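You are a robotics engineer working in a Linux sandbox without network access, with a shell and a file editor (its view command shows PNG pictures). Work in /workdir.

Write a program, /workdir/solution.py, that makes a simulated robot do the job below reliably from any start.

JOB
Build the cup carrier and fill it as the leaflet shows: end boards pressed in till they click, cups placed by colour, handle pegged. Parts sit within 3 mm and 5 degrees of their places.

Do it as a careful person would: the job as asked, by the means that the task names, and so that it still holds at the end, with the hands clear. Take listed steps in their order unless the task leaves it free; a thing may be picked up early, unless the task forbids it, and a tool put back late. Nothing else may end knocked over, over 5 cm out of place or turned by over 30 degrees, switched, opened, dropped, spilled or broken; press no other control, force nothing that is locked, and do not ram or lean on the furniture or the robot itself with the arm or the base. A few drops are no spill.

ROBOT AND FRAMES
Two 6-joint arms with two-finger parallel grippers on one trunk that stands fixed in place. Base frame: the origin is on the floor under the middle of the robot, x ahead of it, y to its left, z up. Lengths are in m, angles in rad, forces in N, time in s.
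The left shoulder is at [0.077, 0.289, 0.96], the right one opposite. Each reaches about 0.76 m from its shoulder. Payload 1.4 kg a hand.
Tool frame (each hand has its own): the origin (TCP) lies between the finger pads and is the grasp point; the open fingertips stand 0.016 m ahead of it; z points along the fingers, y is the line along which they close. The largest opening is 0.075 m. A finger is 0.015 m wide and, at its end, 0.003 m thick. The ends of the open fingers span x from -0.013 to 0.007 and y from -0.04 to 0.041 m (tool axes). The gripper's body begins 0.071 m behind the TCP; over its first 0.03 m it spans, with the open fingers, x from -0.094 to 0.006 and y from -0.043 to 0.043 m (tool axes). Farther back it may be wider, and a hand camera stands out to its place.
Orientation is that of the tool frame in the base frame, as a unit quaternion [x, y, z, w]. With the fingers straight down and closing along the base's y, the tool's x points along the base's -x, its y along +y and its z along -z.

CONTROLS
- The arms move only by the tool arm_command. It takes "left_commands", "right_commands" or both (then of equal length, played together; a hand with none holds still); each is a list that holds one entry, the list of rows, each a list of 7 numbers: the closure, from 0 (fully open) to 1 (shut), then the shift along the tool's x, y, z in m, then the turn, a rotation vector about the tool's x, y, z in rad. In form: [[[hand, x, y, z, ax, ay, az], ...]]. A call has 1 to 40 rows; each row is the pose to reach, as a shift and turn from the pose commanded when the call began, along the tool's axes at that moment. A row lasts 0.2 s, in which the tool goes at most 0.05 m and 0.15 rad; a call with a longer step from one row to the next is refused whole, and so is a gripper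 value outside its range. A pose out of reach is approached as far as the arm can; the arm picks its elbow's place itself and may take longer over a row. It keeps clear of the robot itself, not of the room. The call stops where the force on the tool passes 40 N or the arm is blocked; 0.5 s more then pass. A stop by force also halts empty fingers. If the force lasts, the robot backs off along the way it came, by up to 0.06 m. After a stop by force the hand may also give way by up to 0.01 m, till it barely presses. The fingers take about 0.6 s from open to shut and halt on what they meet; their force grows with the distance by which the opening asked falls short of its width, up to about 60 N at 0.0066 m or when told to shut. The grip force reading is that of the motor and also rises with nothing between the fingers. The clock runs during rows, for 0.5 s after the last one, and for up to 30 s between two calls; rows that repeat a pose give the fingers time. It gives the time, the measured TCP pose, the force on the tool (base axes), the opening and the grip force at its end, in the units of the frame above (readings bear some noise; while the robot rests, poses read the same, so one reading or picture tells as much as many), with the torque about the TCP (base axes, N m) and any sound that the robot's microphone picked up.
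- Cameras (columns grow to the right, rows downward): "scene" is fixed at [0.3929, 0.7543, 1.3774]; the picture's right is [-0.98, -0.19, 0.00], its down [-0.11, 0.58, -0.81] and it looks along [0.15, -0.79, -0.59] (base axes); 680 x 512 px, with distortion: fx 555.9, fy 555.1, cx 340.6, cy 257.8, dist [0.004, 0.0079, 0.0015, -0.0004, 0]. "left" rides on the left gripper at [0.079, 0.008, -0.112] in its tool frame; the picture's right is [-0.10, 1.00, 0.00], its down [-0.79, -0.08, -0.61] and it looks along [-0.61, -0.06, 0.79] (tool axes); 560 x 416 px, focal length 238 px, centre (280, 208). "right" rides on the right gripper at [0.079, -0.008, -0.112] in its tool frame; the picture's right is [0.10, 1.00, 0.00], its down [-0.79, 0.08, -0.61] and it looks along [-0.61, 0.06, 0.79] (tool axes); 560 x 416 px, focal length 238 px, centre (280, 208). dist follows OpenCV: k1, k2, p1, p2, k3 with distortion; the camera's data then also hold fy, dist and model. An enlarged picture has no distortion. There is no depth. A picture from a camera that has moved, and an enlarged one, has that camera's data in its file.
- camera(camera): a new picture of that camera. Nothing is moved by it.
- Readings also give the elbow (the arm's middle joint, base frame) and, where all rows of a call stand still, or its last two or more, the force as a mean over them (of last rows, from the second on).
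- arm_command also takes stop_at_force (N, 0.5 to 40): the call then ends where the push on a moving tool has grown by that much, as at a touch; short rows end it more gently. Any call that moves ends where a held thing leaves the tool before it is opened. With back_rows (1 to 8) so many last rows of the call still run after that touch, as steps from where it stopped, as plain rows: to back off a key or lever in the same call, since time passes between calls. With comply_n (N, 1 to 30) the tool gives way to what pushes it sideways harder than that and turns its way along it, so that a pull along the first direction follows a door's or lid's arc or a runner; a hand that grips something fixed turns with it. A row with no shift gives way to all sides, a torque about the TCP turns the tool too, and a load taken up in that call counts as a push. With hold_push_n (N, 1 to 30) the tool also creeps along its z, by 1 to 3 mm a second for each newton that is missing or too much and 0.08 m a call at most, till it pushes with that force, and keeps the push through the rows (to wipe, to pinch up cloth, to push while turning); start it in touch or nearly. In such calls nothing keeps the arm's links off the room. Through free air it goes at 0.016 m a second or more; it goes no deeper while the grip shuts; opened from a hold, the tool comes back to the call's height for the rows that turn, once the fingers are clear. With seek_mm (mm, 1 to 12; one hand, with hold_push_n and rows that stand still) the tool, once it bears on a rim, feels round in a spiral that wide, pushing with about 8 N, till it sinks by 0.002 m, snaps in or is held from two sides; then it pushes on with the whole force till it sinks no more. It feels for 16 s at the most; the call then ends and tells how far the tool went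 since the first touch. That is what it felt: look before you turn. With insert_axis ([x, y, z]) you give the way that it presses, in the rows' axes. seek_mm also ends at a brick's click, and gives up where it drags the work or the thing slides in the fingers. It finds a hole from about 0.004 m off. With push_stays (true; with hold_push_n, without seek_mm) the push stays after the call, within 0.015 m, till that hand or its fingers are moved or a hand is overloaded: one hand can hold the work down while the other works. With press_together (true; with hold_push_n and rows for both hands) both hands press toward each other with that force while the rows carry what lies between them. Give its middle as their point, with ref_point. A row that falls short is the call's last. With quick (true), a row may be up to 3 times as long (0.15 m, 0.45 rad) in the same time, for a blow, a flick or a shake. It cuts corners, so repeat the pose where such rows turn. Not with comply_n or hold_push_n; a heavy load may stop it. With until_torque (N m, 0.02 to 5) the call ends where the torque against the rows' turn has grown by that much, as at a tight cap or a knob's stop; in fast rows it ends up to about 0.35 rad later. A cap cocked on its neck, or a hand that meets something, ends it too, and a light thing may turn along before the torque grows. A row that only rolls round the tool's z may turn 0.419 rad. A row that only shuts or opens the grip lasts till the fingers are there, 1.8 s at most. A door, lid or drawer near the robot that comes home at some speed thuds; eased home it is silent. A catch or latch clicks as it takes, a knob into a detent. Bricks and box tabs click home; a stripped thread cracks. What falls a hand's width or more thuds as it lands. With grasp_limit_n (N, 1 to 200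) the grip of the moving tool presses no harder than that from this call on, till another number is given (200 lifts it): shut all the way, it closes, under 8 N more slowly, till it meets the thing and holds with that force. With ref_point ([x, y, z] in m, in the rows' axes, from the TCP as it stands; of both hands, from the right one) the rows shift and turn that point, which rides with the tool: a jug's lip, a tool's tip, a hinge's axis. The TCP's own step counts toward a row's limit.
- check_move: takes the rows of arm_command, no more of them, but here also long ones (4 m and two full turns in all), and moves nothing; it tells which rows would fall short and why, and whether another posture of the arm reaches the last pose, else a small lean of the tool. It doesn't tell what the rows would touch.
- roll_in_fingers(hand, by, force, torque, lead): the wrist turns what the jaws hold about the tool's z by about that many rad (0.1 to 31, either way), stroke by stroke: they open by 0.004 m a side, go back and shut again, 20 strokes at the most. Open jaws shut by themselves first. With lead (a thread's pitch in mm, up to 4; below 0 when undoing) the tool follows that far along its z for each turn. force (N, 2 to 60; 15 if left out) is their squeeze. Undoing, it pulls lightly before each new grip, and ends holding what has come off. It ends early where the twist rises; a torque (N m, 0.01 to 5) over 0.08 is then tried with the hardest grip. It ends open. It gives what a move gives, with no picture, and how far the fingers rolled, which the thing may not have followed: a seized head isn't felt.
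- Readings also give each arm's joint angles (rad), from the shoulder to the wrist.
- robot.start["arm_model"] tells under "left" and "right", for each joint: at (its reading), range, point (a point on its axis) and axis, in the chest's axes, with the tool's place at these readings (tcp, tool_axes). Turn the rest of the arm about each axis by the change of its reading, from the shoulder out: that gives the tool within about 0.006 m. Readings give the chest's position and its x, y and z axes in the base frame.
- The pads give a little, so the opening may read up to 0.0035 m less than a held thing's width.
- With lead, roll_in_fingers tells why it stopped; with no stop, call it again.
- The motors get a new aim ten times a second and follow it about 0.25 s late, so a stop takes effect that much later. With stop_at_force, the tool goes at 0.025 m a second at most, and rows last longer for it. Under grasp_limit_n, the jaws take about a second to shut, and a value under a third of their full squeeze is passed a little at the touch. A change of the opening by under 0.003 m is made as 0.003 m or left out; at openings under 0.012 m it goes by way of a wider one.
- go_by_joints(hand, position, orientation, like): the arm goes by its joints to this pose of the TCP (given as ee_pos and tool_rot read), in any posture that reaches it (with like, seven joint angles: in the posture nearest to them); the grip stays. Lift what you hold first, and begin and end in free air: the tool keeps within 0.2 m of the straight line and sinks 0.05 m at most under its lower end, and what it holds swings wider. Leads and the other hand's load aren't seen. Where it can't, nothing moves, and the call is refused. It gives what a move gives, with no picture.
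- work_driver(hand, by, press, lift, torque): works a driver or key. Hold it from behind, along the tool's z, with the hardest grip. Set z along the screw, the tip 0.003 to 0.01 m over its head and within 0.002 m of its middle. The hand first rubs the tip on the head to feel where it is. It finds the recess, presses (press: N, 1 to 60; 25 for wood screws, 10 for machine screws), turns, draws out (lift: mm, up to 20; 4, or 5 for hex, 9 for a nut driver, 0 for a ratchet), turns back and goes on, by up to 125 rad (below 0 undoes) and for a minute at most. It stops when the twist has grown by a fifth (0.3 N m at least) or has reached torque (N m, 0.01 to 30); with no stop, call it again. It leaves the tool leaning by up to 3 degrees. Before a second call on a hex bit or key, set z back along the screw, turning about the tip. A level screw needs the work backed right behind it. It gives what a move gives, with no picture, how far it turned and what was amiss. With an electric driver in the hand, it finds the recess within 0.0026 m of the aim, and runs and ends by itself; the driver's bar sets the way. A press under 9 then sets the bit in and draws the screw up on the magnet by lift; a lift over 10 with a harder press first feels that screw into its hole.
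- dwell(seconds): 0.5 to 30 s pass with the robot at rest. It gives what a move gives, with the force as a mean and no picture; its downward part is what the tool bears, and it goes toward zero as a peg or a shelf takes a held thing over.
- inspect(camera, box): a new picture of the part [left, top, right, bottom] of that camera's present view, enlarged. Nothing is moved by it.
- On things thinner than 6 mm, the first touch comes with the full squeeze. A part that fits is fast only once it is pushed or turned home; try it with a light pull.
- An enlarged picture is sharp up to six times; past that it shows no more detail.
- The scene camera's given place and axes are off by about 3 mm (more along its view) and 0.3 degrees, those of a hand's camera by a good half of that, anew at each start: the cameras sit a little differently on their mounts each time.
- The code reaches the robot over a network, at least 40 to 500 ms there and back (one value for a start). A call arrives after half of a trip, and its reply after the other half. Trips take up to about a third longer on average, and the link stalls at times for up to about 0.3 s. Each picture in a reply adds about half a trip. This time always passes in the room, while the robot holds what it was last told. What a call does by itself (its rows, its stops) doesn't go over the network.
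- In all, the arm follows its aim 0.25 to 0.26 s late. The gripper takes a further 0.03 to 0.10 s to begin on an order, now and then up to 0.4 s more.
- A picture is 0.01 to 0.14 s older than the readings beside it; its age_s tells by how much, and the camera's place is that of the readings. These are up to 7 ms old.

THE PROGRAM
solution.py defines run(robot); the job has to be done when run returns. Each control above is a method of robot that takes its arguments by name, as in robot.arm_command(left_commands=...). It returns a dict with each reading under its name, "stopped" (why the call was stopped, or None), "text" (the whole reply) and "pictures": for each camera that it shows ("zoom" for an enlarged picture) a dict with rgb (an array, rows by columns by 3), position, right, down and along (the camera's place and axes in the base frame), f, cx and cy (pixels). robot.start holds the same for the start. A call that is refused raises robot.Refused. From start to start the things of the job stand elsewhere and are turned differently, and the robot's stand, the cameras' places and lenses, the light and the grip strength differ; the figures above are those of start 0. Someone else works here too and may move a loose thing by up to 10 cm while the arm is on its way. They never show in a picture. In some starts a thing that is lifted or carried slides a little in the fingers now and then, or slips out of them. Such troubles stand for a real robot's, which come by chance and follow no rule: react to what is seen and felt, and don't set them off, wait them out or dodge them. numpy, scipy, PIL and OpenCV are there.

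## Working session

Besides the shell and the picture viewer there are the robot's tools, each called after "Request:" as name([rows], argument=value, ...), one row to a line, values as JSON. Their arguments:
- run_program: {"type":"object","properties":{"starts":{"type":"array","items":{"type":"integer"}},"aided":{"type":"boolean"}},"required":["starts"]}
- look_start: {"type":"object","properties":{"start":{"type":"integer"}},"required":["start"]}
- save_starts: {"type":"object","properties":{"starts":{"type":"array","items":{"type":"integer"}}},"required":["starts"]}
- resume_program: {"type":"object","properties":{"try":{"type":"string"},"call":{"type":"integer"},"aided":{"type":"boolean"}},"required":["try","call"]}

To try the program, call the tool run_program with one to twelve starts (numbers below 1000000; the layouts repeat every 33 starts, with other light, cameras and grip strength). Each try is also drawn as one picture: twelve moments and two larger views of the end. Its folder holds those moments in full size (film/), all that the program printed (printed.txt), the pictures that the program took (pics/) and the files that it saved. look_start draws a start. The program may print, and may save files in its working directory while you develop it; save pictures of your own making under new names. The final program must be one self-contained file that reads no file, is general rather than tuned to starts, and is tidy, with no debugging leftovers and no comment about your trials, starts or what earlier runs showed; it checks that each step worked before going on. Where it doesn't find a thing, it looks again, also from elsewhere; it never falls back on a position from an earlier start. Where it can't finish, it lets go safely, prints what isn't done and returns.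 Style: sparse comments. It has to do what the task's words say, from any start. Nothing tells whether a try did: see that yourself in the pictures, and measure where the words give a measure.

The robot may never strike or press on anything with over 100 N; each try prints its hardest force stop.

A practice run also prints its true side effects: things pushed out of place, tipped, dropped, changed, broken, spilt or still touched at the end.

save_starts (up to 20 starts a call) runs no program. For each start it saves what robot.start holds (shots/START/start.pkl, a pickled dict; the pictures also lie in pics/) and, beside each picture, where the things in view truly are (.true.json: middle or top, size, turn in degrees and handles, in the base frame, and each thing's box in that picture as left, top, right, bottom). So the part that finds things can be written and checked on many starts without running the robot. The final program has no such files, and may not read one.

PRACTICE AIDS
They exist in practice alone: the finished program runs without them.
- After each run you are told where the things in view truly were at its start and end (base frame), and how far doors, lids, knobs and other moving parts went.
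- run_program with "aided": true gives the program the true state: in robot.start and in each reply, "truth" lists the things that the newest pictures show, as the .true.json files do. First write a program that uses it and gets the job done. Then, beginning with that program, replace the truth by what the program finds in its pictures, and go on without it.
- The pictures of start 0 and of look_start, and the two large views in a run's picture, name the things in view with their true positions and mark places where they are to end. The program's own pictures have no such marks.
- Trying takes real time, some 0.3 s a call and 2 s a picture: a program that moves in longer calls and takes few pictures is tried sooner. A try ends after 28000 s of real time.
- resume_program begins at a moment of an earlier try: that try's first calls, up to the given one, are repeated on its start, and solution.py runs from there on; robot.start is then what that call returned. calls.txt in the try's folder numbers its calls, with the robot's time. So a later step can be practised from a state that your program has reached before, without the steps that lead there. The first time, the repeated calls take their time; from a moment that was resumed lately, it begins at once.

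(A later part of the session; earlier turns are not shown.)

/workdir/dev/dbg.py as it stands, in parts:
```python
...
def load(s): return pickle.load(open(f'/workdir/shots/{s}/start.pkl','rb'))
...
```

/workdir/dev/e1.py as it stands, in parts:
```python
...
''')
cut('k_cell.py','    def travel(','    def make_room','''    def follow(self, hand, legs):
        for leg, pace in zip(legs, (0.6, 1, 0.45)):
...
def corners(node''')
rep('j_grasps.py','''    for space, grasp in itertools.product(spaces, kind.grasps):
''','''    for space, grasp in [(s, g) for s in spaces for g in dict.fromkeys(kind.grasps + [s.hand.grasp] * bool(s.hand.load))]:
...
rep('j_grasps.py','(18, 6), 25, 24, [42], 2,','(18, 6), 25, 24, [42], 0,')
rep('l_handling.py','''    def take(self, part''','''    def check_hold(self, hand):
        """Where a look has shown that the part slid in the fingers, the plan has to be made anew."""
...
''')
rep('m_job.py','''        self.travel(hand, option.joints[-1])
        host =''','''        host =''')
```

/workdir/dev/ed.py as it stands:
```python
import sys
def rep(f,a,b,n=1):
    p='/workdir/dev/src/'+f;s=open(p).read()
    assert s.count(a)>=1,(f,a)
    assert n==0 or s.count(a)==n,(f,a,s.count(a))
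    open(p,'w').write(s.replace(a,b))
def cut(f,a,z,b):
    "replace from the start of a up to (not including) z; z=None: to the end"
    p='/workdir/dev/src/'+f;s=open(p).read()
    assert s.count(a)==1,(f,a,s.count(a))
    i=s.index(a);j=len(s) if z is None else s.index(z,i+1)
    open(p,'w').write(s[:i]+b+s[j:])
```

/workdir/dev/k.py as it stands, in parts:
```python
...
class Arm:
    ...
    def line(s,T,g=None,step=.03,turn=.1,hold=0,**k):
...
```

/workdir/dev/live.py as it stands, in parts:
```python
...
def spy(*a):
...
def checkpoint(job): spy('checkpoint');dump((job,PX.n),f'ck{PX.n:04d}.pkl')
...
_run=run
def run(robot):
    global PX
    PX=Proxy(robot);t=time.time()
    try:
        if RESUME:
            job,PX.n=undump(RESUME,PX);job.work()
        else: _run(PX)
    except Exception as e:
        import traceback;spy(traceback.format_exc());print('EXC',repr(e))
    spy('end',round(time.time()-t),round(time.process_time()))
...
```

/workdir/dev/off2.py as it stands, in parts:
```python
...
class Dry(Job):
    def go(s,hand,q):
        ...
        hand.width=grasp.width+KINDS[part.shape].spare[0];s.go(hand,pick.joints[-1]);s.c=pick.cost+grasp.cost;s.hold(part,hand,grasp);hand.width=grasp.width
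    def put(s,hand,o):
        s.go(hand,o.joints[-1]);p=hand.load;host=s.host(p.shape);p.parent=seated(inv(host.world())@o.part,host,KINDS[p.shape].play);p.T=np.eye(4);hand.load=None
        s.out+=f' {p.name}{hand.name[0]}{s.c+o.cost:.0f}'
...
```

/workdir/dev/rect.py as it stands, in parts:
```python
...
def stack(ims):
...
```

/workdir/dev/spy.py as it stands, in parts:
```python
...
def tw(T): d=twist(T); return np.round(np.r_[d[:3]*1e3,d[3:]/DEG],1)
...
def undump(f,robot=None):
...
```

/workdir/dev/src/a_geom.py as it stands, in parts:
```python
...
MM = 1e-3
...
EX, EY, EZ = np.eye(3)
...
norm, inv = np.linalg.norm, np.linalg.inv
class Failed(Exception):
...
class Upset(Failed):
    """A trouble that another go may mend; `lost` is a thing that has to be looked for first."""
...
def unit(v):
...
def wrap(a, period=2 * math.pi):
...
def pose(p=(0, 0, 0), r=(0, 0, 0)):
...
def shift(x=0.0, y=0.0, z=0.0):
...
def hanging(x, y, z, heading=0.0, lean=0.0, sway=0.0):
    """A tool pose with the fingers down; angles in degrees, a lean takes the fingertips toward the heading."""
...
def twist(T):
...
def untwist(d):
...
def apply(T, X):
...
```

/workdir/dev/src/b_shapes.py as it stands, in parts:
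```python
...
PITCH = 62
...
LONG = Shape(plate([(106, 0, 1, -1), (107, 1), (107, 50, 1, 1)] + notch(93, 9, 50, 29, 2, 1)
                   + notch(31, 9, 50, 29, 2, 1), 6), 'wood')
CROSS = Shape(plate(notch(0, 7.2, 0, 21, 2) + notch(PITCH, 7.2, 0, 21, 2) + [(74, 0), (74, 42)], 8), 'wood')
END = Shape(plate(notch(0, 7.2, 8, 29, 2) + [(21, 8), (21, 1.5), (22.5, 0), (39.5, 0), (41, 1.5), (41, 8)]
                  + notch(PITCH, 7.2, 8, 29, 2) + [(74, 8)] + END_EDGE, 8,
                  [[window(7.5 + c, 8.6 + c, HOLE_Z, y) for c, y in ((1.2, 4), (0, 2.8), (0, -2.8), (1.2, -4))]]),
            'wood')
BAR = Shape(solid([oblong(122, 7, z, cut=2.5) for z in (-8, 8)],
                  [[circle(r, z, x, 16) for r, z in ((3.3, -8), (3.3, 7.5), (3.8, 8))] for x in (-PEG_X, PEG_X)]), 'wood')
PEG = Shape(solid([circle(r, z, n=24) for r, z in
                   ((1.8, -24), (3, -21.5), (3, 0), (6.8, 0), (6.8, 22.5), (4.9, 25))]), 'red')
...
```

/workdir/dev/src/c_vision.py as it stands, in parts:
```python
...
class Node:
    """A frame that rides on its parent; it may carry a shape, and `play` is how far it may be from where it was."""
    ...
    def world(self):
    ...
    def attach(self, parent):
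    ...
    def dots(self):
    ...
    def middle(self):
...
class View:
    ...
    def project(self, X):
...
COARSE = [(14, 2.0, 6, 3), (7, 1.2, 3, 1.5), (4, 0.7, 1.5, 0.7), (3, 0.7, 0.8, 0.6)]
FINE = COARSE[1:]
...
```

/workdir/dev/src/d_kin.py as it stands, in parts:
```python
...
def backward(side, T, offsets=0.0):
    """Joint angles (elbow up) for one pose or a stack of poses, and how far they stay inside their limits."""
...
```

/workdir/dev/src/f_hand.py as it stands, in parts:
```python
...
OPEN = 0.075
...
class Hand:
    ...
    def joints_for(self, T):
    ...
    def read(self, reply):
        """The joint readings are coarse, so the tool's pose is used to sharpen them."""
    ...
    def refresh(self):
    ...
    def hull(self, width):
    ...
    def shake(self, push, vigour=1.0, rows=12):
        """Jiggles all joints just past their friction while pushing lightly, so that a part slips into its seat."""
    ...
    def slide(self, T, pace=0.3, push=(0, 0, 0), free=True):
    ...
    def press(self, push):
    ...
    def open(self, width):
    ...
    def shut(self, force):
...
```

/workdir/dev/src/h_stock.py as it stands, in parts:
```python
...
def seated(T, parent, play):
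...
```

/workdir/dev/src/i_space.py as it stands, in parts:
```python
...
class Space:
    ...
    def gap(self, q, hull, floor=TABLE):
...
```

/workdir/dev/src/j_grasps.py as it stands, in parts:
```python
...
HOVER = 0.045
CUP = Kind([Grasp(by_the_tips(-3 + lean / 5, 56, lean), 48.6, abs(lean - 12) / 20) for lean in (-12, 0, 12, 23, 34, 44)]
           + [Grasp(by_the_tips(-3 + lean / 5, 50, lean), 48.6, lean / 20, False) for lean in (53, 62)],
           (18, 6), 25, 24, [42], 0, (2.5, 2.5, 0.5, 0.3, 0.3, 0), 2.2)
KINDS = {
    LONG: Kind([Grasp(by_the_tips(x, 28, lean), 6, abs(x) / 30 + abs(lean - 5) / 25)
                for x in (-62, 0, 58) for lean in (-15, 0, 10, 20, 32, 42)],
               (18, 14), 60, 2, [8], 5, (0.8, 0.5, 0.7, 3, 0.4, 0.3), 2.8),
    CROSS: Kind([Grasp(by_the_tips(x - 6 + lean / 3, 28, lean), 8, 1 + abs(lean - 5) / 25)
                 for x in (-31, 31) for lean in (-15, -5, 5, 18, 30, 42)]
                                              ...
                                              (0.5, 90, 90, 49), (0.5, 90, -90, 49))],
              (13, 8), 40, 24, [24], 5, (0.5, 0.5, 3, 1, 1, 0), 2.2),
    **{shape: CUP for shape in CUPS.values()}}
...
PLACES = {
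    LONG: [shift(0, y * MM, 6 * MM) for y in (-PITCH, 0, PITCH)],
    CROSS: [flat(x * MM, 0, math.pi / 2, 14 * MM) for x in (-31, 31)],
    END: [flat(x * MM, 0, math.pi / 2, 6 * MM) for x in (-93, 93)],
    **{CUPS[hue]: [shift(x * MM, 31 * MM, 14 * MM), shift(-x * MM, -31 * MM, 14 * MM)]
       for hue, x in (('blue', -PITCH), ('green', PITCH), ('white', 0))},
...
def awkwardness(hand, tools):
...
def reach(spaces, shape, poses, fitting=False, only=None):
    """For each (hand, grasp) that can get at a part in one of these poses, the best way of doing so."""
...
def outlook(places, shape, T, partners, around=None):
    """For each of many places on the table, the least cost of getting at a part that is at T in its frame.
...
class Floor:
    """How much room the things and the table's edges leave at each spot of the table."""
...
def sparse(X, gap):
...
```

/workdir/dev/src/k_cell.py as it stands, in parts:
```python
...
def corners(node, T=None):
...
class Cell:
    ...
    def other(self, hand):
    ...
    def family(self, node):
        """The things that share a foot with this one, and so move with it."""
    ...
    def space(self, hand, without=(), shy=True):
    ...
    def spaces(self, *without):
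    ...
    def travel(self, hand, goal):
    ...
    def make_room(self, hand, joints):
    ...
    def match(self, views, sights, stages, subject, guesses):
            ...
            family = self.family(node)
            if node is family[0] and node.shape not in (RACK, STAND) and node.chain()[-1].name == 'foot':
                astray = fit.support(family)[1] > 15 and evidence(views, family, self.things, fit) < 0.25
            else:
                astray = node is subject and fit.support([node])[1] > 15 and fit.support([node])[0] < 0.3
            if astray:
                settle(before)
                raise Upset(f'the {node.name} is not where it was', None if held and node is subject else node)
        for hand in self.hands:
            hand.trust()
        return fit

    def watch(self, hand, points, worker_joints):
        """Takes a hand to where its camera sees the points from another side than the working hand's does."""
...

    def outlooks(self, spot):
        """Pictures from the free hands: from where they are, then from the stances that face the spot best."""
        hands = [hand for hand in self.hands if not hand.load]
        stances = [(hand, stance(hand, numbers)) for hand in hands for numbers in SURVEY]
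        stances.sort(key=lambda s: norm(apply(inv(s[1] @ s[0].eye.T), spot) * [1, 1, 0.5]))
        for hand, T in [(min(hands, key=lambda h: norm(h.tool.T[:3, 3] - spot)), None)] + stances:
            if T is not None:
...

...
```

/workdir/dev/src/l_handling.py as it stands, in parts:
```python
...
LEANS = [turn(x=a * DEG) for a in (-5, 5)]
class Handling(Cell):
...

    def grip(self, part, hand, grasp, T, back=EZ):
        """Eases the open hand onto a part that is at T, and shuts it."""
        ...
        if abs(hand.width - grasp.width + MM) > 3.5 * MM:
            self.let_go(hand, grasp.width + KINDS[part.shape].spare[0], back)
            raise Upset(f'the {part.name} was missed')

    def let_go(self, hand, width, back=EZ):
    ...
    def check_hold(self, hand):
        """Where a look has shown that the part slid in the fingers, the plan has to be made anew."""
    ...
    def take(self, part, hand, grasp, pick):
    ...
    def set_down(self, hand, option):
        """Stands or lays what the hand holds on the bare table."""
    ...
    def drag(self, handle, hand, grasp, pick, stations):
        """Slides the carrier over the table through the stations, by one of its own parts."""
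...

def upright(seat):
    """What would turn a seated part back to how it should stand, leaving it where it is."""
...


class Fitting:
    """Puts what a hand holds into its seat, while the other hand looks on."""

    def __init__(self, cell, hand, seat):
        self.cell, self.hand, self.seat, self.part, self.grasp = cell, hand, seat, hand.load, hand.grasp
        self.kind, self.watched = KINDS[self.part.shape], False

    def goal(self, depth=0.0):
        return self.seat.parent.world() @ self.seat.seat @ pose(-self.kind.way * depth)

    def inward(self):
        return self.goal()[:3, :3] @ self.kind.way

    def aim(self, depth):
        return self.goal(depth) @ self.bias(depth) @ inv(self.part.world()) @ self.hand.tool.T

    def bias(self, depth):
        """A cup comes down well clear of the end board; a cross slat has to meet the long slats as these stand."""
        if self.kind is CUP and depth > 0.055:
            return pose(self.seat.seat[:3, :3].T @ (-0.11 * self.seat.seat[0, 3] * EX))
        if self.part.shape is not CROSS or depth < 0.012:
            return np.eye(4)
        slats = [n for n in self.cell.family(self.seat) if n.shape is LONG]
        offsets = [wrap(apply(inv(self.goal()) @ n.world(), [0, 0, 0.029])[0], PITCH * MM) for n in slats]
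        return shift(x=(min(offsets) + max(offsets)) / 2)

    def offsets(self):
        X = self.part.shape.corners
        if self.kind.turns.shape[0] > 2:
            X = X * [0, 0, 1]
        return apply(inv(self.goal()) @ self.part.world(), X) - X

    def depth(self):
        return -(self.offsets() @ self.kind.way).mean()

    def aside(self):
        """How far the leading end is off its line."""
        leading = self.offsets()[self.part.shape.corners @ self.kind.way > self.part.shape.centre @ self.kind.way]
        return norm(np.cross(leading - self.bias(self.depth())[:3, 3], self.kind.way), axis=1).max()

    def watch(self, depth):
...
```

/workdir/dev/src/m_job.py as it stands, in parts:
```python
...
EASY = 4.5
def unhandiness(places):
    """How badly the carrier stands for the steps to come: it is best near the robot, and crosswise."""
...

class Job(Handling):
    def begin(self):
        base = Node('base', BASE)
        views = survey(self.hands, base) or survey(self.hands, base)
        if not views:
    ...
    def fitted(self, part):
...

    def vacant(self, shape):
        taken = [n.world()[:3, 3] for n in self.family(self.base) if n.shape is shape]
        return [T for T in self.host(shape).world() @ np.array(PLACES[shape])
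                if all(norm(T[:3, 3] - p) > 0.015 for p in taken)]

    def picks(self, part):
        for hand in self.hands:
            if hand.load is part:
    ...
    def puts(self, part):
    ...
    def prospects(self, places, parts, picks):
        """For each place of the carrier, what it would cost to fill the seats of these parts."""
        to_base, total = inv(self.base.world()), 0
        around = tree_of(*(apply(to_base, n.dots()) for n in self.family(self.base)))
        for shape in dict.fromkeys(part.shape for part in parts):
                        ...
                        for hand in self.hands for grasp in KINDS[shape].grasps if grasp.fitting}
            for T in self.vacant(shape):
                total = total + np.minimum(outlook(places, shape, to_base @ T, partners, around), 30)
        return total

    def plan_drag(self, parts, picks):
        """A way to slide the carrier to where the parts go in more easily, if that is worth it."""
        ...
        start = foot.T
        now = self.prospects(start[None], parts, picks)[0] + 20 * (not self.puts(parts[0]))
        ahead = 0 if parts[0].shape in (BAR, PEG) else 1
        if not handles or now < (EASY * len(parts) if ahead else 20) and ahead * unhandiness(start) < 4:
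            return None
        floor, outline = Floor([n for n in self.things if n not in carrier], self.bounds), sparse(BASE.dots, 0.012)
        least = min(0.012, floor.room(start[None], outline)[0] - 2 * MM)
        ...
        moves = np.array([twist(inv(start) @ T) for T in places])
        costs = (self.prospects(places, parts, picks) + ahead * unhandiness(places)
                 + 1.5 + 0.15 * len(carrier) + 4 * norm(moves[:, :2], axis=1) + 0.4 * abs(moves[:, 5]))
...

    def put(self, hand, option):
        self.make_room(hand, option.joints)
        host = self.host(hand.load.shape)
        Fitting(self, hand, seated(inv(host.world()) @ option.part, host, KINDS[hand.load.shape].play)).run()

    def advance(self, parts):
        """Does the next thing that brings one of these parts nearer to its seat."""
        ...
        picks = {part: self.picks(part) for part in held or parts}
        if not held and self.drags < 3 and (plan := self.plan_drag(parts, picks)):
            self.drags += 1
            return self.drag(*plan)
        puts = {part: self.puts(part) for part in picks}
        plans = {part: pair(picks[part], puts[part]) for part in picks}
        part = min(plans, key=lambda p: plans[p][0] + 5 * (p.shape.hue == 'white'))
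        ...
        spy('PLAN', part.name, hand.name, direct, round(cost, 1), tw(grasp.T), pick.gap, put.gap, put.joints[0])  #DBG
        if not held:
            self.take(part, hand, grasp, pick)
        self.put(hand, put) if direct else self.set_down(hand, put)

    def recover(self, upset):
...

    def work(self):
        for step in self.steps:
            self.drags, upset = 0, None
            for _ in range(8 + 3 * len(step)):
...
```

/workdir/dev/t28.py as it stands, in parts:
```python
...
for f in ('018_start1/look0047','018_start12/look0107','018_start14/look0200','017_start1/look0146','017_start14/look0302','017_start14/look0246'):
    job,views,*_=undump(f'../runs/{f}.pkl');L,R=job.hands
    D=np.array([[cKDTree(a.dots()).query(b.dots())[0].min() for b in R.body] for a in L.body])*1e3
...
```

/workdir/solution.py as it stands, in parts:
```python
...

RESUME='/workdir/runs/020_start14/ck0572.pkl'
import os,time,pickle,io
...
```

```bash
cd /workdir; cut -c1-170 runs/021_start14/log.txt | grep -v "look \["
```

```text
572 0s checkpoint
572 0s PLAN peg right True 5.9 [-10.    0.   24.7   0.  122.    0. ] 0.02059914686712694 0.008093661041688068 [ 0.3978  0.0368  2.4348 -0.1026  0.7781 -0.6147]
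573 940s travel right [0, 1, 0]
579 954s at [ 1.4 -0.9 -0.4  0.1  0.4  0. ]
580 957s shut 0.0126 [ 1.  -0.5  0.3  0.   0.2  0.1]
581 959s travel right [1, 2, 1]
585 974s watch (1.729422044308563, 1215) [ 0.1243 -0.1351 -0.1697]
585 974s travel left [0, 1, 0]
588 977s      seen [-4.6 -2.  44.   0.5 -0.2  0.1] [-0.6  0.   1.2] [-2.1 -0.1  0.9 -0.   0.5 -0. ]
591 979s      seen [-1.2 -1.9 29.4  0.3 -0.2 -0.2] [ 0.7 -0.2  1.3] [-1.6 -0.1  0.5  0.   0.3 -0.1]
592 981s      again [-1.  -0.3 28.5  0.1  0.1 -0.2] [1.1 0.  0.3]
593 982s      in [-0.6 -0.9 21.3 -0.2 -0.1 -0.2] [-0.3 -1.1  2.1]
594 985s      shaken [ 0.  -0.3 18.  -0.  -0.2 -0. ] [ 0.  -0.2  1.2]
595 986s      step [ 1.4 -0.4 18.4 -0.2 -0.5  0.2] [-0.8 -1.2  3. ] 0
596 987s      step [ 1.1 -0.3 18.  -0.1 -0.5  0.1] [ 1.2 -0.7  3. ] 2
597 988s      step [ 0.7 -0.8 17.7 -0.2 -0.5  0. ] [ 0.3 -0.7  4.1] 4
598 989s      step [ 0.7 -0.3 16.8 -0.2 -0.5 -0. ] [-1.   0.3  5.6] 6
600 989s      seen [ 0.3 -0.1 17.9 -0.4 -1.  -0.3] [-1.   0.3  5.6] [-1.5 -0.3  0.4 -0.  -0.1  0.1]
600 989s bar [  0.1  -0.1 127.4  -1.8  -0.1   0.2]
601 991s      step [-0.3  0.5 11.6  0.1 -0.4 -0. ] [-0.6 -0.6  5.4] 8
602 992s      step [ 0.2 -0.6  6.7 -0.1 -0.5  0. ] [ 0.1 -1.   6.2] 8
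603 993s      step [-0.  -0.3  2.6 -0.1 -0.6 -0. ] [ 0.1 -0.2  6.2] 8
604 994s      step [ 0.2 -0.2 -0.5 -0.1 -0.6 -0. ] [-1.2 -2.1  8.9] 8
606 994s      seen [ 0.8  0.3  0.  -0.6  0.3  0.1] [-1.2 -2.1  8.9] [-1.2 -0.4 -0.3 -0.2  0.4  0.3]
606 994s bar [ -0.3  -0.2 127.7  -1.4  -0.    0.1]
609 996s      seen [0.6 0.1 0.1 0.1 0.2 0.2] [-0.5 -1.3 -0.6] [-1.4 -0.6 -0.1 -0.2  0.7  0.5]
609 996s bar [ -0.3  -0.1 127.5  -1.8   0.1   0.2]
614 1001s      seen [ 0.5  0.3  0.2  0.2 -0.  -0. ] [-0.9  0.7 -0.2] [0. 0. 0. 0. 0. 0.]
614 1001s SITS peg 0.0006499383349077103
614 1001s checkpoint
614 1001s PLAN peg right True 7.7 [-11.5   0.   18.5   0.   90.    0. ] 0.022300000016925003 0.004463551034477609 [ 1.2284  0.9277  1.7717 -1.2102  2.7223 -0.0261]
615 1004s travel right [0, 1, 0]
620 1017s at [ 0.8  0.3 -0.5 -0.1 -0.1 -0.1]
621 1018s shut 0.0126 [ 2.3 -1.   2.9  0.3  0.4 -0. ]
623 1026s travel right [0, 2, 4]
625 1038s watch (1.3367206720226972, 837) [ 0.0279 -0.2039 -0.1419]
625 1038s travel left [0, 1, 0]
628 1042s      seen [-3.9 -4.1 43.3 -0.9 -0.1 -0.4] [-0.4 -0.7  1. ] [-1.1 -0.3 -2.3  0.1 -0.9 -0.3]
631 1044s      seen [-2.3  1.2 28.7 -0.2 -1.6  0.3] [-0.4 -1.7  1.5] [-1.5 -0.3 -1.7  0.1 -0.5 -0.2]
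632 1046s      again [-0.2  0.4 27.6 -0.2 -0.2  0. ] [-0.6  0.7 -1.2]
633 1047s      in [-1.2  0.7 21.7 -0.2  0.2  0.1] [-0.2  0.1  1. ]
634 1050s      shaken [-0.1  0.5 18.6  0.1  0.   0.3] [1.  1.5 2.2]
635 1051s      step [-0.6  0.6 19.4  0.6 -0.2  0.1] [ 0.4 -0.8  1.7] 0
636 1052s      step [ 0.1  0.3 18.6  0.5 -0.1  0.1] [0.6 0.8 0.7] 2
637 1053s      step [-0.2  0.4 17.5  0.5 -0.2  0.1] [-1.4 -0.1  5.5] 4
638 1054s      step [ 0.1  0.8 15.7  1.  -0.4  0.2] [ 0.1 -0.5  5.9] 6
640 1054s      seen [-0.6 -0.1 16.8  1.4 -0.3  0.6] [ 0.1 -0.5  5.9] [-1.1 -0.3 -2.3  0.1 -0.3 -0.2]
640 1054s bar [  1.6  -0.1 127.6  -0.7   0.2  -0.2]
641 1056s      step [-1.   0.2 14.2  0.9 -0.5  0.1] [-1.3 -1.2  6.7] 6
642 1057s      step [ 0.5 -0.2 13.9  1.  -0.6  0.1] [ 0.2 -0.2  6.1] 6
643 1058s      step [-0.1 -0.  11.8  0.9 -0.3  0.2] [0.5 0.1 5.9] 8
644 1059s      step [-0.2 -0.5  7.1  0.6 -0.2  0.3] [-1.2  0.5  5.9] 8
646 1059s      seen [-0.6 -0.2  7.8  1.   0.4  0.3] [-1.2  0.5  5.9] [-1.2 -0.4 -2.3  0.  -0.3 -0.1]
646 1059s bar [  1.6  -0.1 127.7  -1.3   0.2  -0.1]
647 1060s      step [-0.4 -0.5  0.2  0.5 -0.   0.2] [-0.8 -0.1  5.9] 8
650 1062s      seen [-0.4 -0.2  2.   0.1  1.6  0.2] [ 0.4 -1.4 -0.3] [-0.9 -0.5 -3.1  0.1  0.8 -0. ]
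650 1062s bar [  0.7  -0.2 127.4  -1.8   0.1  -0.1]
655 1067s      seen [-0.2 -0.1  0.1 -0.1  0.6  0. ] [ 1.5  1.1 -0.7] [0. 0. 0. 0. 0. 0.]
655 1067s SITS peg 0.00048698518666598015
658 1082s end 157 13
```

View /workdir/runs/021_start14/film.png

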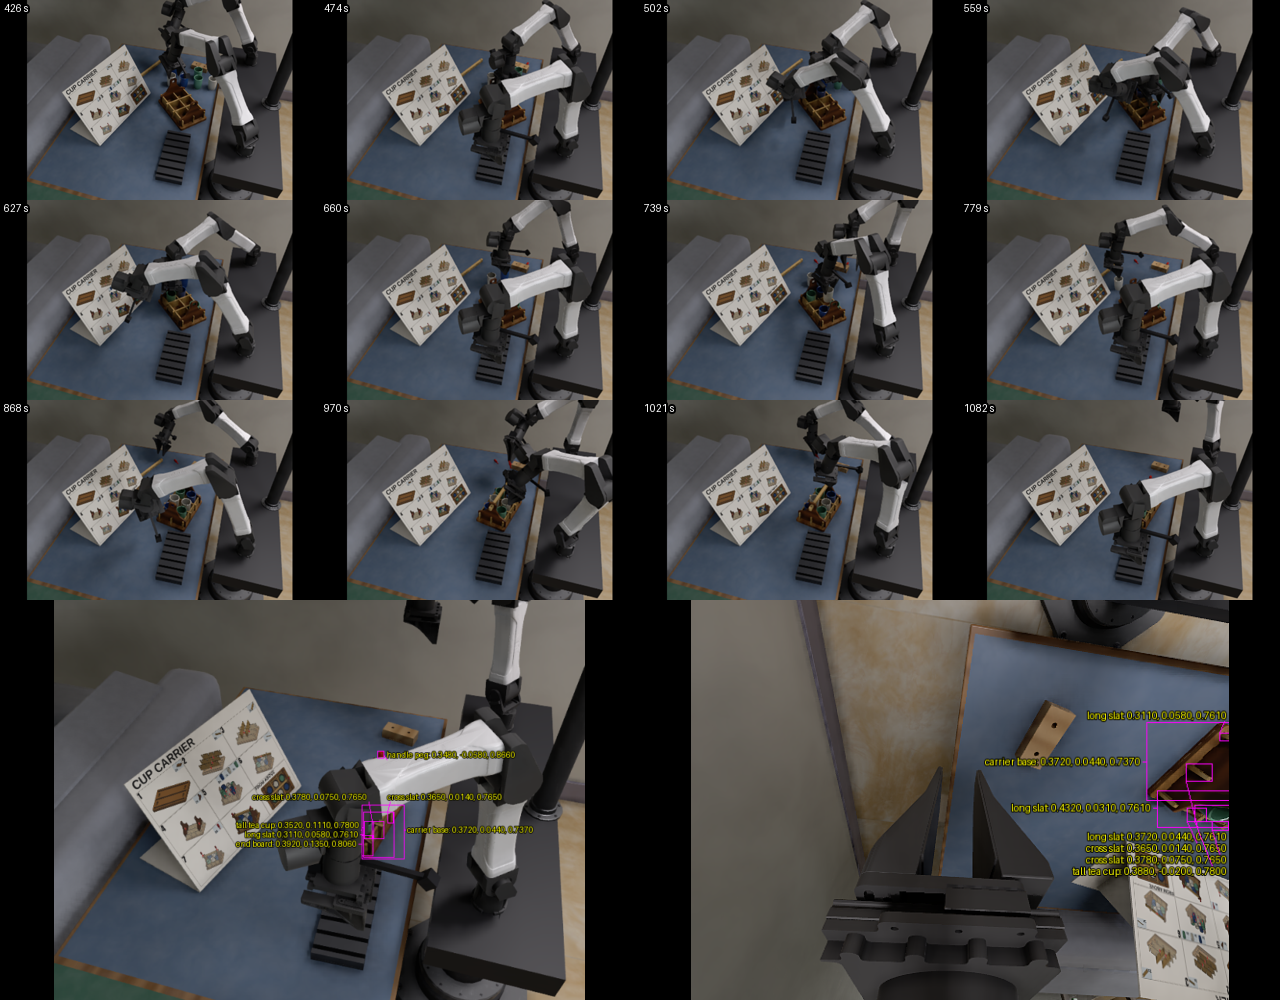

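```bash
cd /workdir/dev
head -c 700 ../shots/14/pics/000_scene.true.json; echo; cat > t44.py <<'E'
exec(open('dbg.py').read())
for f in ['020_start14/ck0442','020_start14/ck0514','020_start14/ck0530','020_start14/ck0572','021_start14/ck0614','021_start14/look0655']:
    job=undump(f'../runs/{f}.pkl')[0];B=job.base.world()
    print(f,tw(B)[[0,1,5]],[ (n.name[0],tuple(np.round(n.parent.seat[:2,3]*1e3).astype(int)),tuple(np.round((n.parent.T-n.parent.seat)[:2,3]*1e3,1).tolist())) for n in job.family(job.base) if 'cup' in n.name].__repr__().replace('np.int64',''))
E
python t44.py
```

```text
{"time_s": 0.0, "things": [{"name": "carrier base", "centre": [0.365, 0.032, 0.737], "size": [0.232, 0.154, 0.014], "yaw": -45.0, "tilt": 0, "foot_top_z": [0.73, 0.744], "box": [336, 233, 460, 334]}, {"name": "long slat", "centre": [0.336, 0.288, 0.761], "size": [0.214, 0.006, 0.05], "yaw": 3.0, "tilt": 0, "foot_top_z": [0.736, 0.786], "box": [320, 354, 444, 397]}, {"name": "long slat", "centre": [0.338, 0.252, 0.761], "size": [0.214, 0.006, 0.05], "yaw": 3.0, "tilt": 0, "foot_top_z": [0.736, 0.786], "box": [326, 339, 447, 379]}, {"name": "long slat", "centre": [0.339, 0.216, 0.761], "size": [0.214, 0.006, 0.05], "yaw": 3.0, "tilt": 0, "foot_top_z": [0.736, 0.786], "box": [330, 323, 449, 363
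020_start14/ck0442 [366.9  30.8 134.4] [('g', ((62), (31)), (-0.9, -0.2)), ('g', ((-61), (-29)), (0.9, -0.6)), ('b', ((65), (-32)), (-0.3, -0.2)), ('b', ((-62), (31)), (0.4, 0.2))]
020_start14/ck0514 [366.9  31.8 134.4] [('g', ((62), (31)), (-1.5, -0.6)), ('g', ((-61), (-29)), (1.8, -0.7)), ('b', ((65), (-32)), (-1.6, -0.1)), ('b', ((-62), (31)), (1.1, -1.0)), ('w', ((1), (-32)), (0.1, -0.1)), ('w', ((0), (31)), (1.1, -1.1))]
020_start14/ck0530 [376.2  38.2  76.9] [('g', ((62), (31)), (-1.9, 2.6)), ('g', ((-61), (-29)), (1.4, 0.5)), ('b', ((65), (-32)), (-1.4, 2.7)), ('b', ((-62), (31)), (0.7, -0.1)), ('w', ((1), (-32)), (-0.0, 1.0)), ('w', ((0), (31)), (0.5, 0.4))]
020_start14/ck0572 [376.   39.4  77.3] [('g', ((62), (31)), (-1.1, 2.4)), ('g', ((-61), (-29)), (2.3, -0.4)), ('b', ((65), (-32)), (-0.3, 1.5)), ('b', ((-62), (31)), (-1.1, -2.4)), ('w', ((1), (-32)), (0.7, -0.3)), ('w', ((0), (31)), (1.3, -0.1))]
021_start14/ck0614 [374.8  42.4  77. ] [('g', ((62), (31)), (-1.1, 2.4)), ('g', ((-61), (-29)), (0.9, -0.3)), ('b', ((65), (-32)), (-0.3, 1.5)), ('b', ((-62), (31)), (-0.0, -0.2)), ('w', ((1), (-32)), (-0.1, 0.1)), ('w', ((0), (31)), (0.1, 0.5))]
021_start14/look0655 [375.3  42.4  77.1] [('g', ((62), (31)), (0.2, 0.8)), ('g', ((-61), (-29)), (0.9, -0.3)), ('b', ((65), (-32)), (0.5, 4.6)), ('b', ((-62), (31)), (-0.0, -0.2)), ('w', ((1), (-32)), (0.5, -0.4)), ('w', ((0), (31)), (-0.2, 0.7))]
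```

```bash
cd /workdir/dev; cat > e2.py <<'E'
from ed import *
cut('l_handling.py','class Fitting:',None,'''class Fitting:
    """Puts a part into its seat, or sets it right there, while the other hand looks on."""

    def __init__(self, cell, part, hand, grasp, seat):
        self.cell, self.part, self.hand, self.grasp, self.seat = cell, part, hand, grasp, seat
        self.kind, self.watched = KINDS[part.shape], False

    def goal(self, depth=0.0):
        return self.seat.parent.world() @ self.seat.seat @ pose(-self.kind.way * depth)

    def inward(self):
        return self.goal()[:3, :3] @ self.kind.way

    def aim(self, depth):
        hold = inv(self.part.world()) @ self.hand.tool.T if self.hand.load else self.grasp.T
        return self.goal(depth) @ pose(self.bias(depth)) @ hold

    def bias(self, depth):
        """A cup comes down clear of the end board, a cross slat meets leaning long slats, a peg centres the bar."""
        to_seat = self.seat.seat[:3, :3].T
        if self.kind is CUP and depth > 0.055:
            return to_seat @ EX * -0.11 * self.seat.seat[0, 3]
        if self.part.shape is CROSS and depth > 0.012:
            slats = [n for n in self.cell.family(self.seat) if n.shape is LONG]
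            offsets = [wrap(apply(inv(self.goal()) @ n.world(), [0, 0, 0.029])[0], PITCH * MM) for n in slats]
            return EX * (min(offsets) + max(offsets)) / 2
        if self.part.shape is PEG and depth < 0.012:
            return to_seat @ EX * -misfit(self.seat.parent)[:, 0].mean()
        return np.zeros(3)

    def depth(self):
        return -(misfit(self.part, self.goal()) @ self.kind.way).mean()

    def aside(self):
        """How far the leading end is off its line."""
        shape, way = self.part.shape, self.kind.way
        leading = misfit(self.part, self.goal())[shape.corners @ way > shape.centre @ way]
        return norm(np.cross(leading - self.bias(self.depth()), way), axis=1).max()

    def sits(self):
        return norm(misfit(self.part) - self.bias(0), axis=1).max() < self.kind.leeway

    def watch(self, depth):
        shape, hand = self.part.shape, self.hand
        leading = shape.dots[np.argsort(-shape.dots @ self.kind.way)[:len(shape.dots) // 4:len(shape.dots) // 200 + 1]]
        joints = hand.joints_for(np.array([self.aim(depth + 0.01), self.aim(depth / 2), self.aim(0)]))[0]
        self.watched = self.cell.watch(self.cell.other(hand), apply(self.goal(depth), leading), joints)

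    def look(self, stages=FINE, guesses=()):
        focus = np.vstack([corners(self.part), corners(self.part, self.goal())])
        hands = [self.hand, self.cell.other(self.hand)][:1 + self.watched]
        self.cell.look([(hand, focus) for hand in hands], stages, self.part, guesses)
        self.note('seen', tw(self.part.parent.T if self.hand.load else np.eye(4)))  #DBG

    def note(self, word, *more):  #DBG
        spy('    ', word, tw(inv(self.goal()) @ self.part.world()), self.hand.force, *more)  #DBG

    def close_in(self, depth, aside, along, goes):
        """Small moves scatter, so they are repeated till the readings are near enough (mm)."""
        for _ in range(goes):
            if self.aside() < aside * MM and abs(self.depth() - depth) < along * MM:
                break
            self.hand.slide(self.aim(depth), 0.15)
            self.note('again')  #DBG

    def line_up(self, depth):
        self.hand.slide(self.aim(depth), 0.2)
        self.look()
        self.close_in(depth, 1.4, 3, 2)

    def enter(self, mouth, vigour):
        """One go at an opening: line up, move in softly, and jiggle where the part stands on the rim."""
        self.line_up(mouth + 5 * MM)
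        self.hand.slide(self.aim(mouth - (10 if self.kind is CUP else 5) * MM), 0.15, free=False)
        self.note('in')  #DBG
        if self.depth() > mouth - 4 * MM:
            self.hand.shake(2.5 * self.inward(), vigour)
            self.note('shaken')  #DBG

    def centre_cup(self, attempt):
        if self.depth() > 6 * MM:
            self.line_up(4 * MM)
        self.close_in(0.3 * MM, 0.9, 1.2, 8)
        self.look()
        return self.aside() < (1.2 + 0.2 * attempt) * MM and self.depth() < 2 * MM

    def work_in(self, attempt):
        """A tight peg goes in bit by bit, under a push that grows only while it stands still."""
        hand, push = self.hand, 4
        hand.shut(200)
        for k in range(40):
            before = self.depth()
            if before < 0.7 * MM or push > 30:
                break
            hand.slide(self.aim(max(before - 3 * MM, 0)), 0.15, push * self.inward(), free=False)
            self.note('step', push)  #DBG
            push += 2 * (before - self.depth() < 1.2 * MM)
            if k % 4 == 3:
                self.look()
        hand.press(min(push + 4 + 3 * attempt, 33) * self.inward())
        hand.press(np.zeros(3))
        self.look()
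        if self.aside() > MM:
            self.close_in(0, 0.8, 3, 4)
            self.look()
        return self.depth() < 1.2 * MM and self.aside() < 1.5 * MM

    def push_home(self, attempt):
        hand, push = self.hand, self.kind.push
        hand.slide(self.aim(0), 0.15, free=not push)
        self.note('down')  #DBG
        if self.depth() > 3 * MM:
            hand.shake(3 * self.inward())
        if push:
            hand.press(min(push * (1 + 0.6 * attempt), push + 3 * attempt + 9 * (push < 30)) * self.inward())
            self.note('pressed')  #DBG
            hand.press(np.zeros(3))
        else:
            self.close_in(0, 3, 0.7, 6)
        self.look()
        return abs(self.depth()) < (2 * MM if push else MM) and (self.part.shape is not END or 'snap' in hand.heard)

    def insert(self):
        """Works the part through its openings; tells whether it is past the last of them."""
        home = self.centre_cup if self.kind is CUP else self.work_in if self.part.shape is PEG else self.push_home
        goes, last = 0, None
        for _ in range(24):
            ahead = self.kind.mouths[self.kind.mouths < self.depth() + 4 * MM]
            mouth = ahead[0] if len(ahead) else 0
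            goes = goes + 1 if mouth == last else 0
            if goes > (7 if mouth else 3):
                break
            try:
                if mouth != last and mouth and self.part.shape is BAR:
                    self.watch(mouth)
                last = mouth
                if mouth:
                    self.enter(mouth, min(1 + 0.1 * goes, 1.4))
                elif home(goes):
                    break
            except Stopped:
                pass
        return not mouth

    def release(self):
        off = twist(inv(self.goal()) @ self.part.world())
        play = 1.5 * self.kind.play + np.r_[abs(self.kind.way), 0, 0, 0]
        self.seat.T = self.seat.seat @ untwist(np.clip(off, -play, play))
        self.part.parent, self.part.T = self.seat, np.eye(4)
        self.cell.let_go(self.hand, self.grasp.width + self.kind.spare[1], -self.inward())
        self.look(COARSE, LEANS[:2 * (self.part.shape is LONG)])
        spy('SITS', self.part.name, norm(misfit(self.part) - self.bias(0), axis=1).max())  #DBG

    def grip_again(self):
        T = self.part.world() @ upright(self.seat)
        self.cell.grip(self.part, self.hand, self.grasp, T, -self.inward(), self.kind.spare[1])
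        self.cell.hold(self.part, self.hand, self.grasp)
        self.look()

    def run(self):
        hand, hover = self.hand, self.kind.mouths[0] + 0.02
        self.cell.travel(hand, hand.joints_for(self.aim(hover))[0])
        hand.heard, sag = '', hand.sag
        self.watch(self.kind.mouths[0] if hand.load else 0)
        self.look(COARSE)
        if hand.load:
            self.cell.check_hold(hand)
        for _ in range(4):
            if not hand.load:
                if self.sits():
                    break
                self.grip_again()
            if not self.insert():
                hand.slide(self.aim(hover), 0.2, free=False)
                raise Upset(f'the {self.part.name} does not go in')
            hand.sag = (sag + hand.sag) / 2
            self.release()
''')
rep('l_handling.py','''def upright(seat):''','''def misfit(part, goal=None):
    """How far each corner of a part, or each end of a round one's axis, is from its place, in that place's axes."""
    X = part.shape.corners * ([0, 0, 1] if len(KINDS[part.shape].turns) > 2 else 1)
    goal = part.parent.parent.world() @ part.parent.seat if goal is None else goal
    return apply(inv(goal) @ part.world(), X) - X


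def upright(seat):''')
rep('l_handling.py','def grip(self, part, hand, grasp, T, back=EZ):','def grip(self, part, hand, grasp, T, back=EZ, spare=None):')
rep('l_handling.py','self.let_go(hand, grasp.width + KINDS[part.shape].spare[0], back)','self.let_go(hand, grasp.width + (spare or KINDS[part.shape].spare[0]), back)')
rep('j_grasps.py','(13, 8), 40, 24, [24], 5, (0.5, 0.5, 3, 1, 1, 0), 2.2)','(13, 8), 40, 24, [24], 0, (0.5, 0.5, 3, 1, 1, 0), 2)')
rep('j_grasps.py','(2.5, 2.5, 0.5, 0.3, 0.3, 0), 2.2)','(2, 2, 0.5, 0.3, 0.3, 0), 1.9)')

cut('m_job.py','    def vacant(','    def picks','''    def vacant(self, shape):
        taken = [n.world()[:3, 3] for n in self.family(self.base) if n.shape is shape]
        host = self.host(shape)
        frame = host.world() if self.fitted(host) else self.base.world() @ PLACES[BAR][0]
        return [T for T in frame @ np.array(PLACES[shape]) if all(norm(T[:3, 3] - p) > 0.015 for p in taken)]

''')
rep('m_job.py','''        now = self.prospects(start[None], parts, picks)[0] + 20 * (not self.puts(parts[0]))
        ahead = 0 if parts[0].shape in (BAR, PEG) else 1
        if not handles or now < (EASY * len(parts) if ahead else 20) and ahead * unhandiness(start) < 4:
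            return None
''','''        filled, ahead = any(n in carrier for n in self.steps[3]), parts[0].shape in (LONG, CROSS, END)
        if parts[0] in self.steps[3] and not filled:
            parts = parts + [n for n in self.steps[4] + self.steps[5] if n in self.things]
            picks = {**picks, **{n: self.picks(n) for n in parts if n not in picks}}
        costs = self.prospects(start[None], parts, picks)[:, 0]
        now = costs.sum() + 20 * (not self.puts(parts[0]))
        easy = costs.max() < 14 and now < EASY * len(parts) and ahead * unhandiness(start) < 4
        if not handles or easy or filled and now < costs.sum() + 1 and costs.max() < 20:
            return None
''')
rep('m_job.py','''        costs = (self.prospects(places, parts, picks) + ahead''','''        costs = (self.prospects(places, parts, picks).sum(0) + ahead''')
rep('m_job.py','''        to_base, total = inv(self.base.world()), 0
''','''        to_base, costs = inv(self.base.world()), []
''')
rep('m_job.py','''            for T in self.vacant(shape):
                total = total + np.minimum(outlook(places, shape, to_base @ T, partners, around), 30)
        return total
''','''            costs += [outlook(places, shape, to_base @ T, partners, around) for T in self.vacant(shape)]
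        return np.minimum(costs, 30)
''')
rep('m_job.py','what it would cost to fill the seats of these parts.','what it would cost to fill each seat of these parts.')
cut('m_job.py','    def put(','    def advance','''    def put(self, hand, option, seat):
        self.make_room(hand, option.joints)
        Fitting(self, hand.load, hand, hand.grasp, seat).run()

    def set_right(self, part):
        """Goes back to a part that seems to have shifted in its seat."""
        seat, options = part.parent, reach(self.spaces(part), part.shape, [part.world()], True)
        if options:
            (hand, grasp), option = min(options.items(), key=lambda o: o[0][1].cost + o[1].cost)
            spin = inv(part.world()) @ option.part
            seat.T, seat.seat = seat.T @ spin, seat.seat @ spin
            self.make_room(hand, option.joints)
            hand.open(grasp.width + KINDS[part.shape].spare[1])
            Fitting(self, part, hand, grasp, seat).run()

    def review(self):
        """Looks at the whole carrier with both hands, and tells how far each part is off its place."""
        carrier = self.family(self.base)
        points = np.vstack([corners(n) for n in carrier])
        for hand in self.hands:
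            self.travel(hand, backward(hand.side, self.overlook(hand, self.base.middle()))[0])
        self.look([(hand, points) for hand in self.hands], subject=self.base)
        off = {n: norm(misfit(n), axis=1).max() for n in carrier[1:]}
        spy('review', [(n.name, round(d / MM, 1)) for n, d in off.items()])  #DBG
        return off

    def touch_up(self):
        off = self.review()
        shifted = [n for n in off if off[n] > KINDS[n.shape].leeway + 0.3 * MM]
        for part in shifted:
            self.set_right(self.steps[5][0] if part is self.bar and self.fitted(self.steps[5][0]) else part)
        return self.review() if shifted else off

''')
rep('m_job.py','''        if not held:
            self.take(part, hand, grasp, pick)
        self.put(hand, put) if direct else self.set_down(hand, put)
''','''        host = self.host(part.shape)
        seat = seated(inv(host.world()) @ put.part, host, KINDS[part.shape].play)
        if not held:
            self.take(part, hand, grasp, pick)
        if direct:
            self.put(hand, put, seat)
        else:
            self.set_down(hand, put)
''')
rep('m_job.py','''            self.drags += 1
            return self.drag(*plan)
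''','''            self.drags += 1
            self.drag(*plan)
            return any(map(self.fitted, self.steps[3])) and self.touch_up()
''')
cut('m_job.py','    def work(',None,'''    def persist(self, action, goes):
        """Calls an action till it has nothing left to do, mending what goes wrong on the way."""
        upset = None
        for _ in range(goes):
            checkpoint(self)  #DBG
            try:
                if upset:
                    upset, last = None, upset
                    self.recover(last)
                if action():
                    return
            except Upset as trouble:
                print(trouble)
                spy('UPSET', trouble)  #DBG
                upset = trouble
        raise Failed(f'too many goes, the last trouble: {upset}')

    def left(self):
        return [[part for part in step if not self.fitted(part)] for step in self.steps]

    def proceed(self):
        parts = next(filter(None, self.left()), None)
        if parts:
            self.advance(parts)
        else:
            self.off = self.touch_up()
        return not parts

    def work(self):
        self.drags = 0
        self.persist(self.proceed, 70)

    def put_aside(self, hand):
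        """Lowers what a hand still holds onto a free spot of the table, and lets go."""
        hold = inv(hand.tool.T) @ hand.load.world()
        floor = Floor([n for n in self.things if n is not hand.load], self.bounds)
        X = hand.load.dots() - hand.tool.T[:3, 3]
        places = floor.places([[0.25, -0.5], [0.6, 0.5]], 0.03, [0], sparse(X, 0.015), 0.03).reshape(-1, 4, 4)
        tools = np.array([pose(T[:3, 3] - EZ * X[:, 2].min(), hand.tool.T[:3, :3]) for T in places]).reshape(-1, 4, 4)
        joints, cost = awkwardness(hand, np.stack([tools, shift(z=HOVER) @ tools], 1))
        for k in np.argsort(cost)[:min(10, np.isfinite(cost).sum())]:
            if self.space(hand).gap(joints[k, 0], hand.hull(OPEN)) > 0.01:
                self.travel(hand, joints[k, 1])
                hand.slide(tools[k], 0.2)
                break

    def finish(self):
        """Leaves the hands empty and clear, and says what isn't done."""
        for hand, tidy in itertools.product(self.hands, (self.put_aside, self.empty, self.park)):
            try:
                if hand.load or tidy == self.park:
                    tidy(hand)
            except (Failed, hand.robot.Refused) as trouble:
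                print(trouble)
        missing = [part.name for parts in self.left() for part in parts] if self.steps else ['everything']
        askew = [f'{part.name} by {d / MM:.1f} mm' for part, d in self.off.items() if d > 3 * MM]
        if missing:
            print('not put in:', ', '.join(missing))
        if askew:
            print('off its place:', ', '.join(askew))
        if self.off and not missing and not askew:
            print('the carrier is built, filled and pegged')

    def empty(self, hand):
        part = hand.load
        part.attach(Node('foot'))
        self.let_go(hand, min(OPEN, hand.grasp.width + 0.02))


def run(robot):
    job = Job(robot)
    try:
        job.begin()
        job.work()
    except (Failed, robot.Refused) as trouble:
        print('giving up:', trouble)
    job.finish()
''')
rep('m_job.py','''        hold = inv(hand.tool.T) @ hand.load.world()
        floor =''','''        floor =''')
rep('m_job.py','''class Job(Handling):
''','''class Job(Handling):
    steps, off, drags = (), {}, 0

''')
rep('m_job.py','''        if not held and self.drags < 3 and (plan := self.plan_drag(parts, picks)):
            self.drags += 1
''','''        if not held and self.drags < 3 and (plan := self.plan_drag(parts, picks)):
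            self.drags += 1
''')
rep('m_job.py','''        self.make_room(hand, option.joints)
        Fitting(self, hand.load, hand, hand.grasp, seat).run()
''','''        self.make_room(hand, option.joints)
        Fitting(self, hand.load, hand, hand.grasp, seat).run()
        self.drags = 0
''')
rep('k_cell.py','''    def outlooks(''','''    def overlook(self, hand, spot):
        """A stance on the hand's own side from which its camera looks down on a spot."""
        tools = np.array([hanging(x, y * hand.side, z, heading * hand.side, lean) for x in (0.3, 0.36, 0.42, 0.48)
                          for y in (0.13, 0.17) for z in (0.95, 0.99) for heading in (-60, -30, 0) for lean in (0, 12, 24)])
        tools[:, 1, 3] += spot[1]
        eyes = tools @ hand.eye.T
        sight = unit(spot - eyes[:, :3, 3])
        cost = 2 * sight[:, 2] - 3 * (sight * eyes[:, :3, 2]).sum(1) + 4 * norm(spot - eyes[:, :3, 3], axis=1)
        space, (joints, margin) = self.space(hand, shy=False), hand.joints_for(tools)
        return next((joints[k] for k in np.argsort(cost) if margin[k] > 0.1
                     and space.gap(joints[k], hand.hull(hand.width)) > 0.025), hand.q)

    def outlooks(''')
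rep('m_job.py','''        for hand in self.hands:
            self.travel(hand, backward(hand.side, self.overlook(hand, self.base.middle()))[0])
''','''        for hand in self.hands:
            goal = self.overlook(hand, self.base.middle())
            self.make_room(hand, [goal])
            self.travel(hand, goal)
''')
rep('m_job.py','''    def work(self):
        self.drags = 0
''','''    def work(self):
''')
s=open('off2.py').read()
s=s.replace('def put(s,hand,o):','def touch_up(s): return {}\n    def put(s,hand,o,seat):').replace('p.parent=seated(inv(host.world())@o.part,host,KINDS[p.shape].play);','p.parent=seat;s.drags=0;')
open('off2.py','w').write(s)
s=open('live.py').read()
s=s.replace("job,PX.n=undump(RESUME,PX);job.work()","job,PX.n=undump(RESUME,PX);Job.begin=lambda s:s.__dict__.update(job.__dict__);_run(PX)")
open('live.py','w').write(s)
E
python e2.py; export OMP_NUM_THREADS=1; python off2.py "[14]" & python off2.py "[3]"; wait
cat > t45.py <<'E'
exec(open('dbg.py').read())
job=undump('../runs/021_start14/ck0614.pkl')[0]
for xy in ((.375,.04),(.45,-.05),(.55,0),(.33,.08)):
  job.base.parent.T[:2,3]=xy
  for h in job.hands:
    h.q=job.overlook(h,job.base.middle());h.refresh();print(xy,h.name,h.tool.T[:3,3],h.eye.world()[:3,3],h.lens.project(corners(job.base)).round()[::2].tolist())
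  print([round(job.space(h).gap(h.q,h.hull(OPEN)),3) for h in job.hands])
E
python t45.py
```

```text
 3 [0.52,-0.05,10] Ll3 [0.44,-0.08,85] Ll3 Ll3 Xl4 Xl8 El4 FAILED the E is out of reach (25s)
14 [0.36,0.03,135] Ll2 Ll2 Ll2 Xl3 Xl9 El3 El2 [0.36,0.02,60] cr2 cl4 cr5 cr5 cr1 cr3 Br6 pr5 pr8 (78s)
(0.375, 0.04) left [0.36 0.17 0.95] [0.3276 0.2417 1.0619] [[255.0, 241.0], [181.0, 203.0], [341.0, 155.0], [256.0, 87.0]]
(0.375, 0.04) right [ 0.36 -0.09  0.95] [ 0.3272 -0.1619  1.0624] [[237.0, 120.0], [351.0, 95.0], [273.0, 237.0], [353.0, 226.0]]
[np.float64(-0.006), np.float64(-0.012)]
(0.45, -0.05) left [0.36 0.08 0.95] [0.3276 0.1517 1.0619] [[289.0, 252.0], [223.0, 217.0], [381.0, 173.0], [308.0, 112.0]]
(0.45, -0.05) right [ 0.42 -0.18  0.95] [ 0.3872 -0.2519  1.0624] [[227.0, 124.0], [339.0, 101.0], [266.0, 240.0], [345.0, 228.0]]
[np.float64(0.023), np.float64(0.008)]
(0.55, 0) left [0.48 0.13 0.95] [0.4368 0.2203 1.0432] [[278.0, 213.0], [209.0, 181.0], [371.0, 134.0], [292.0, 67.0]]
(0.55, 0) right [ 0.48 -0.13  0.95] [ 0.4364 -0.2206  1.0436] [[201.0, 100.0], [317.0, 76.0], [252.0, 209.0], [327.0, 200.0]]
[np.float64(0.017), np.float64(0.009)]
(0.33, 0.08) left [0.3  0.21 0.95] [0.2676 0.2817 1.0619] [[262.0, 243.0], [190.0, 206.0], [349.0, 159.0], [267.0, 92.0]]
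(0.33, 0.08) right [ 0.3  -0.05  0.95] [ 0.2672 -0.1219  1.0624] [[227.0, 124.0], [339.0, 101.0], [266.0, 240.0], [345.0, 228.0]]
[np.float64(-0.006), np.float64(-0.012)]
```

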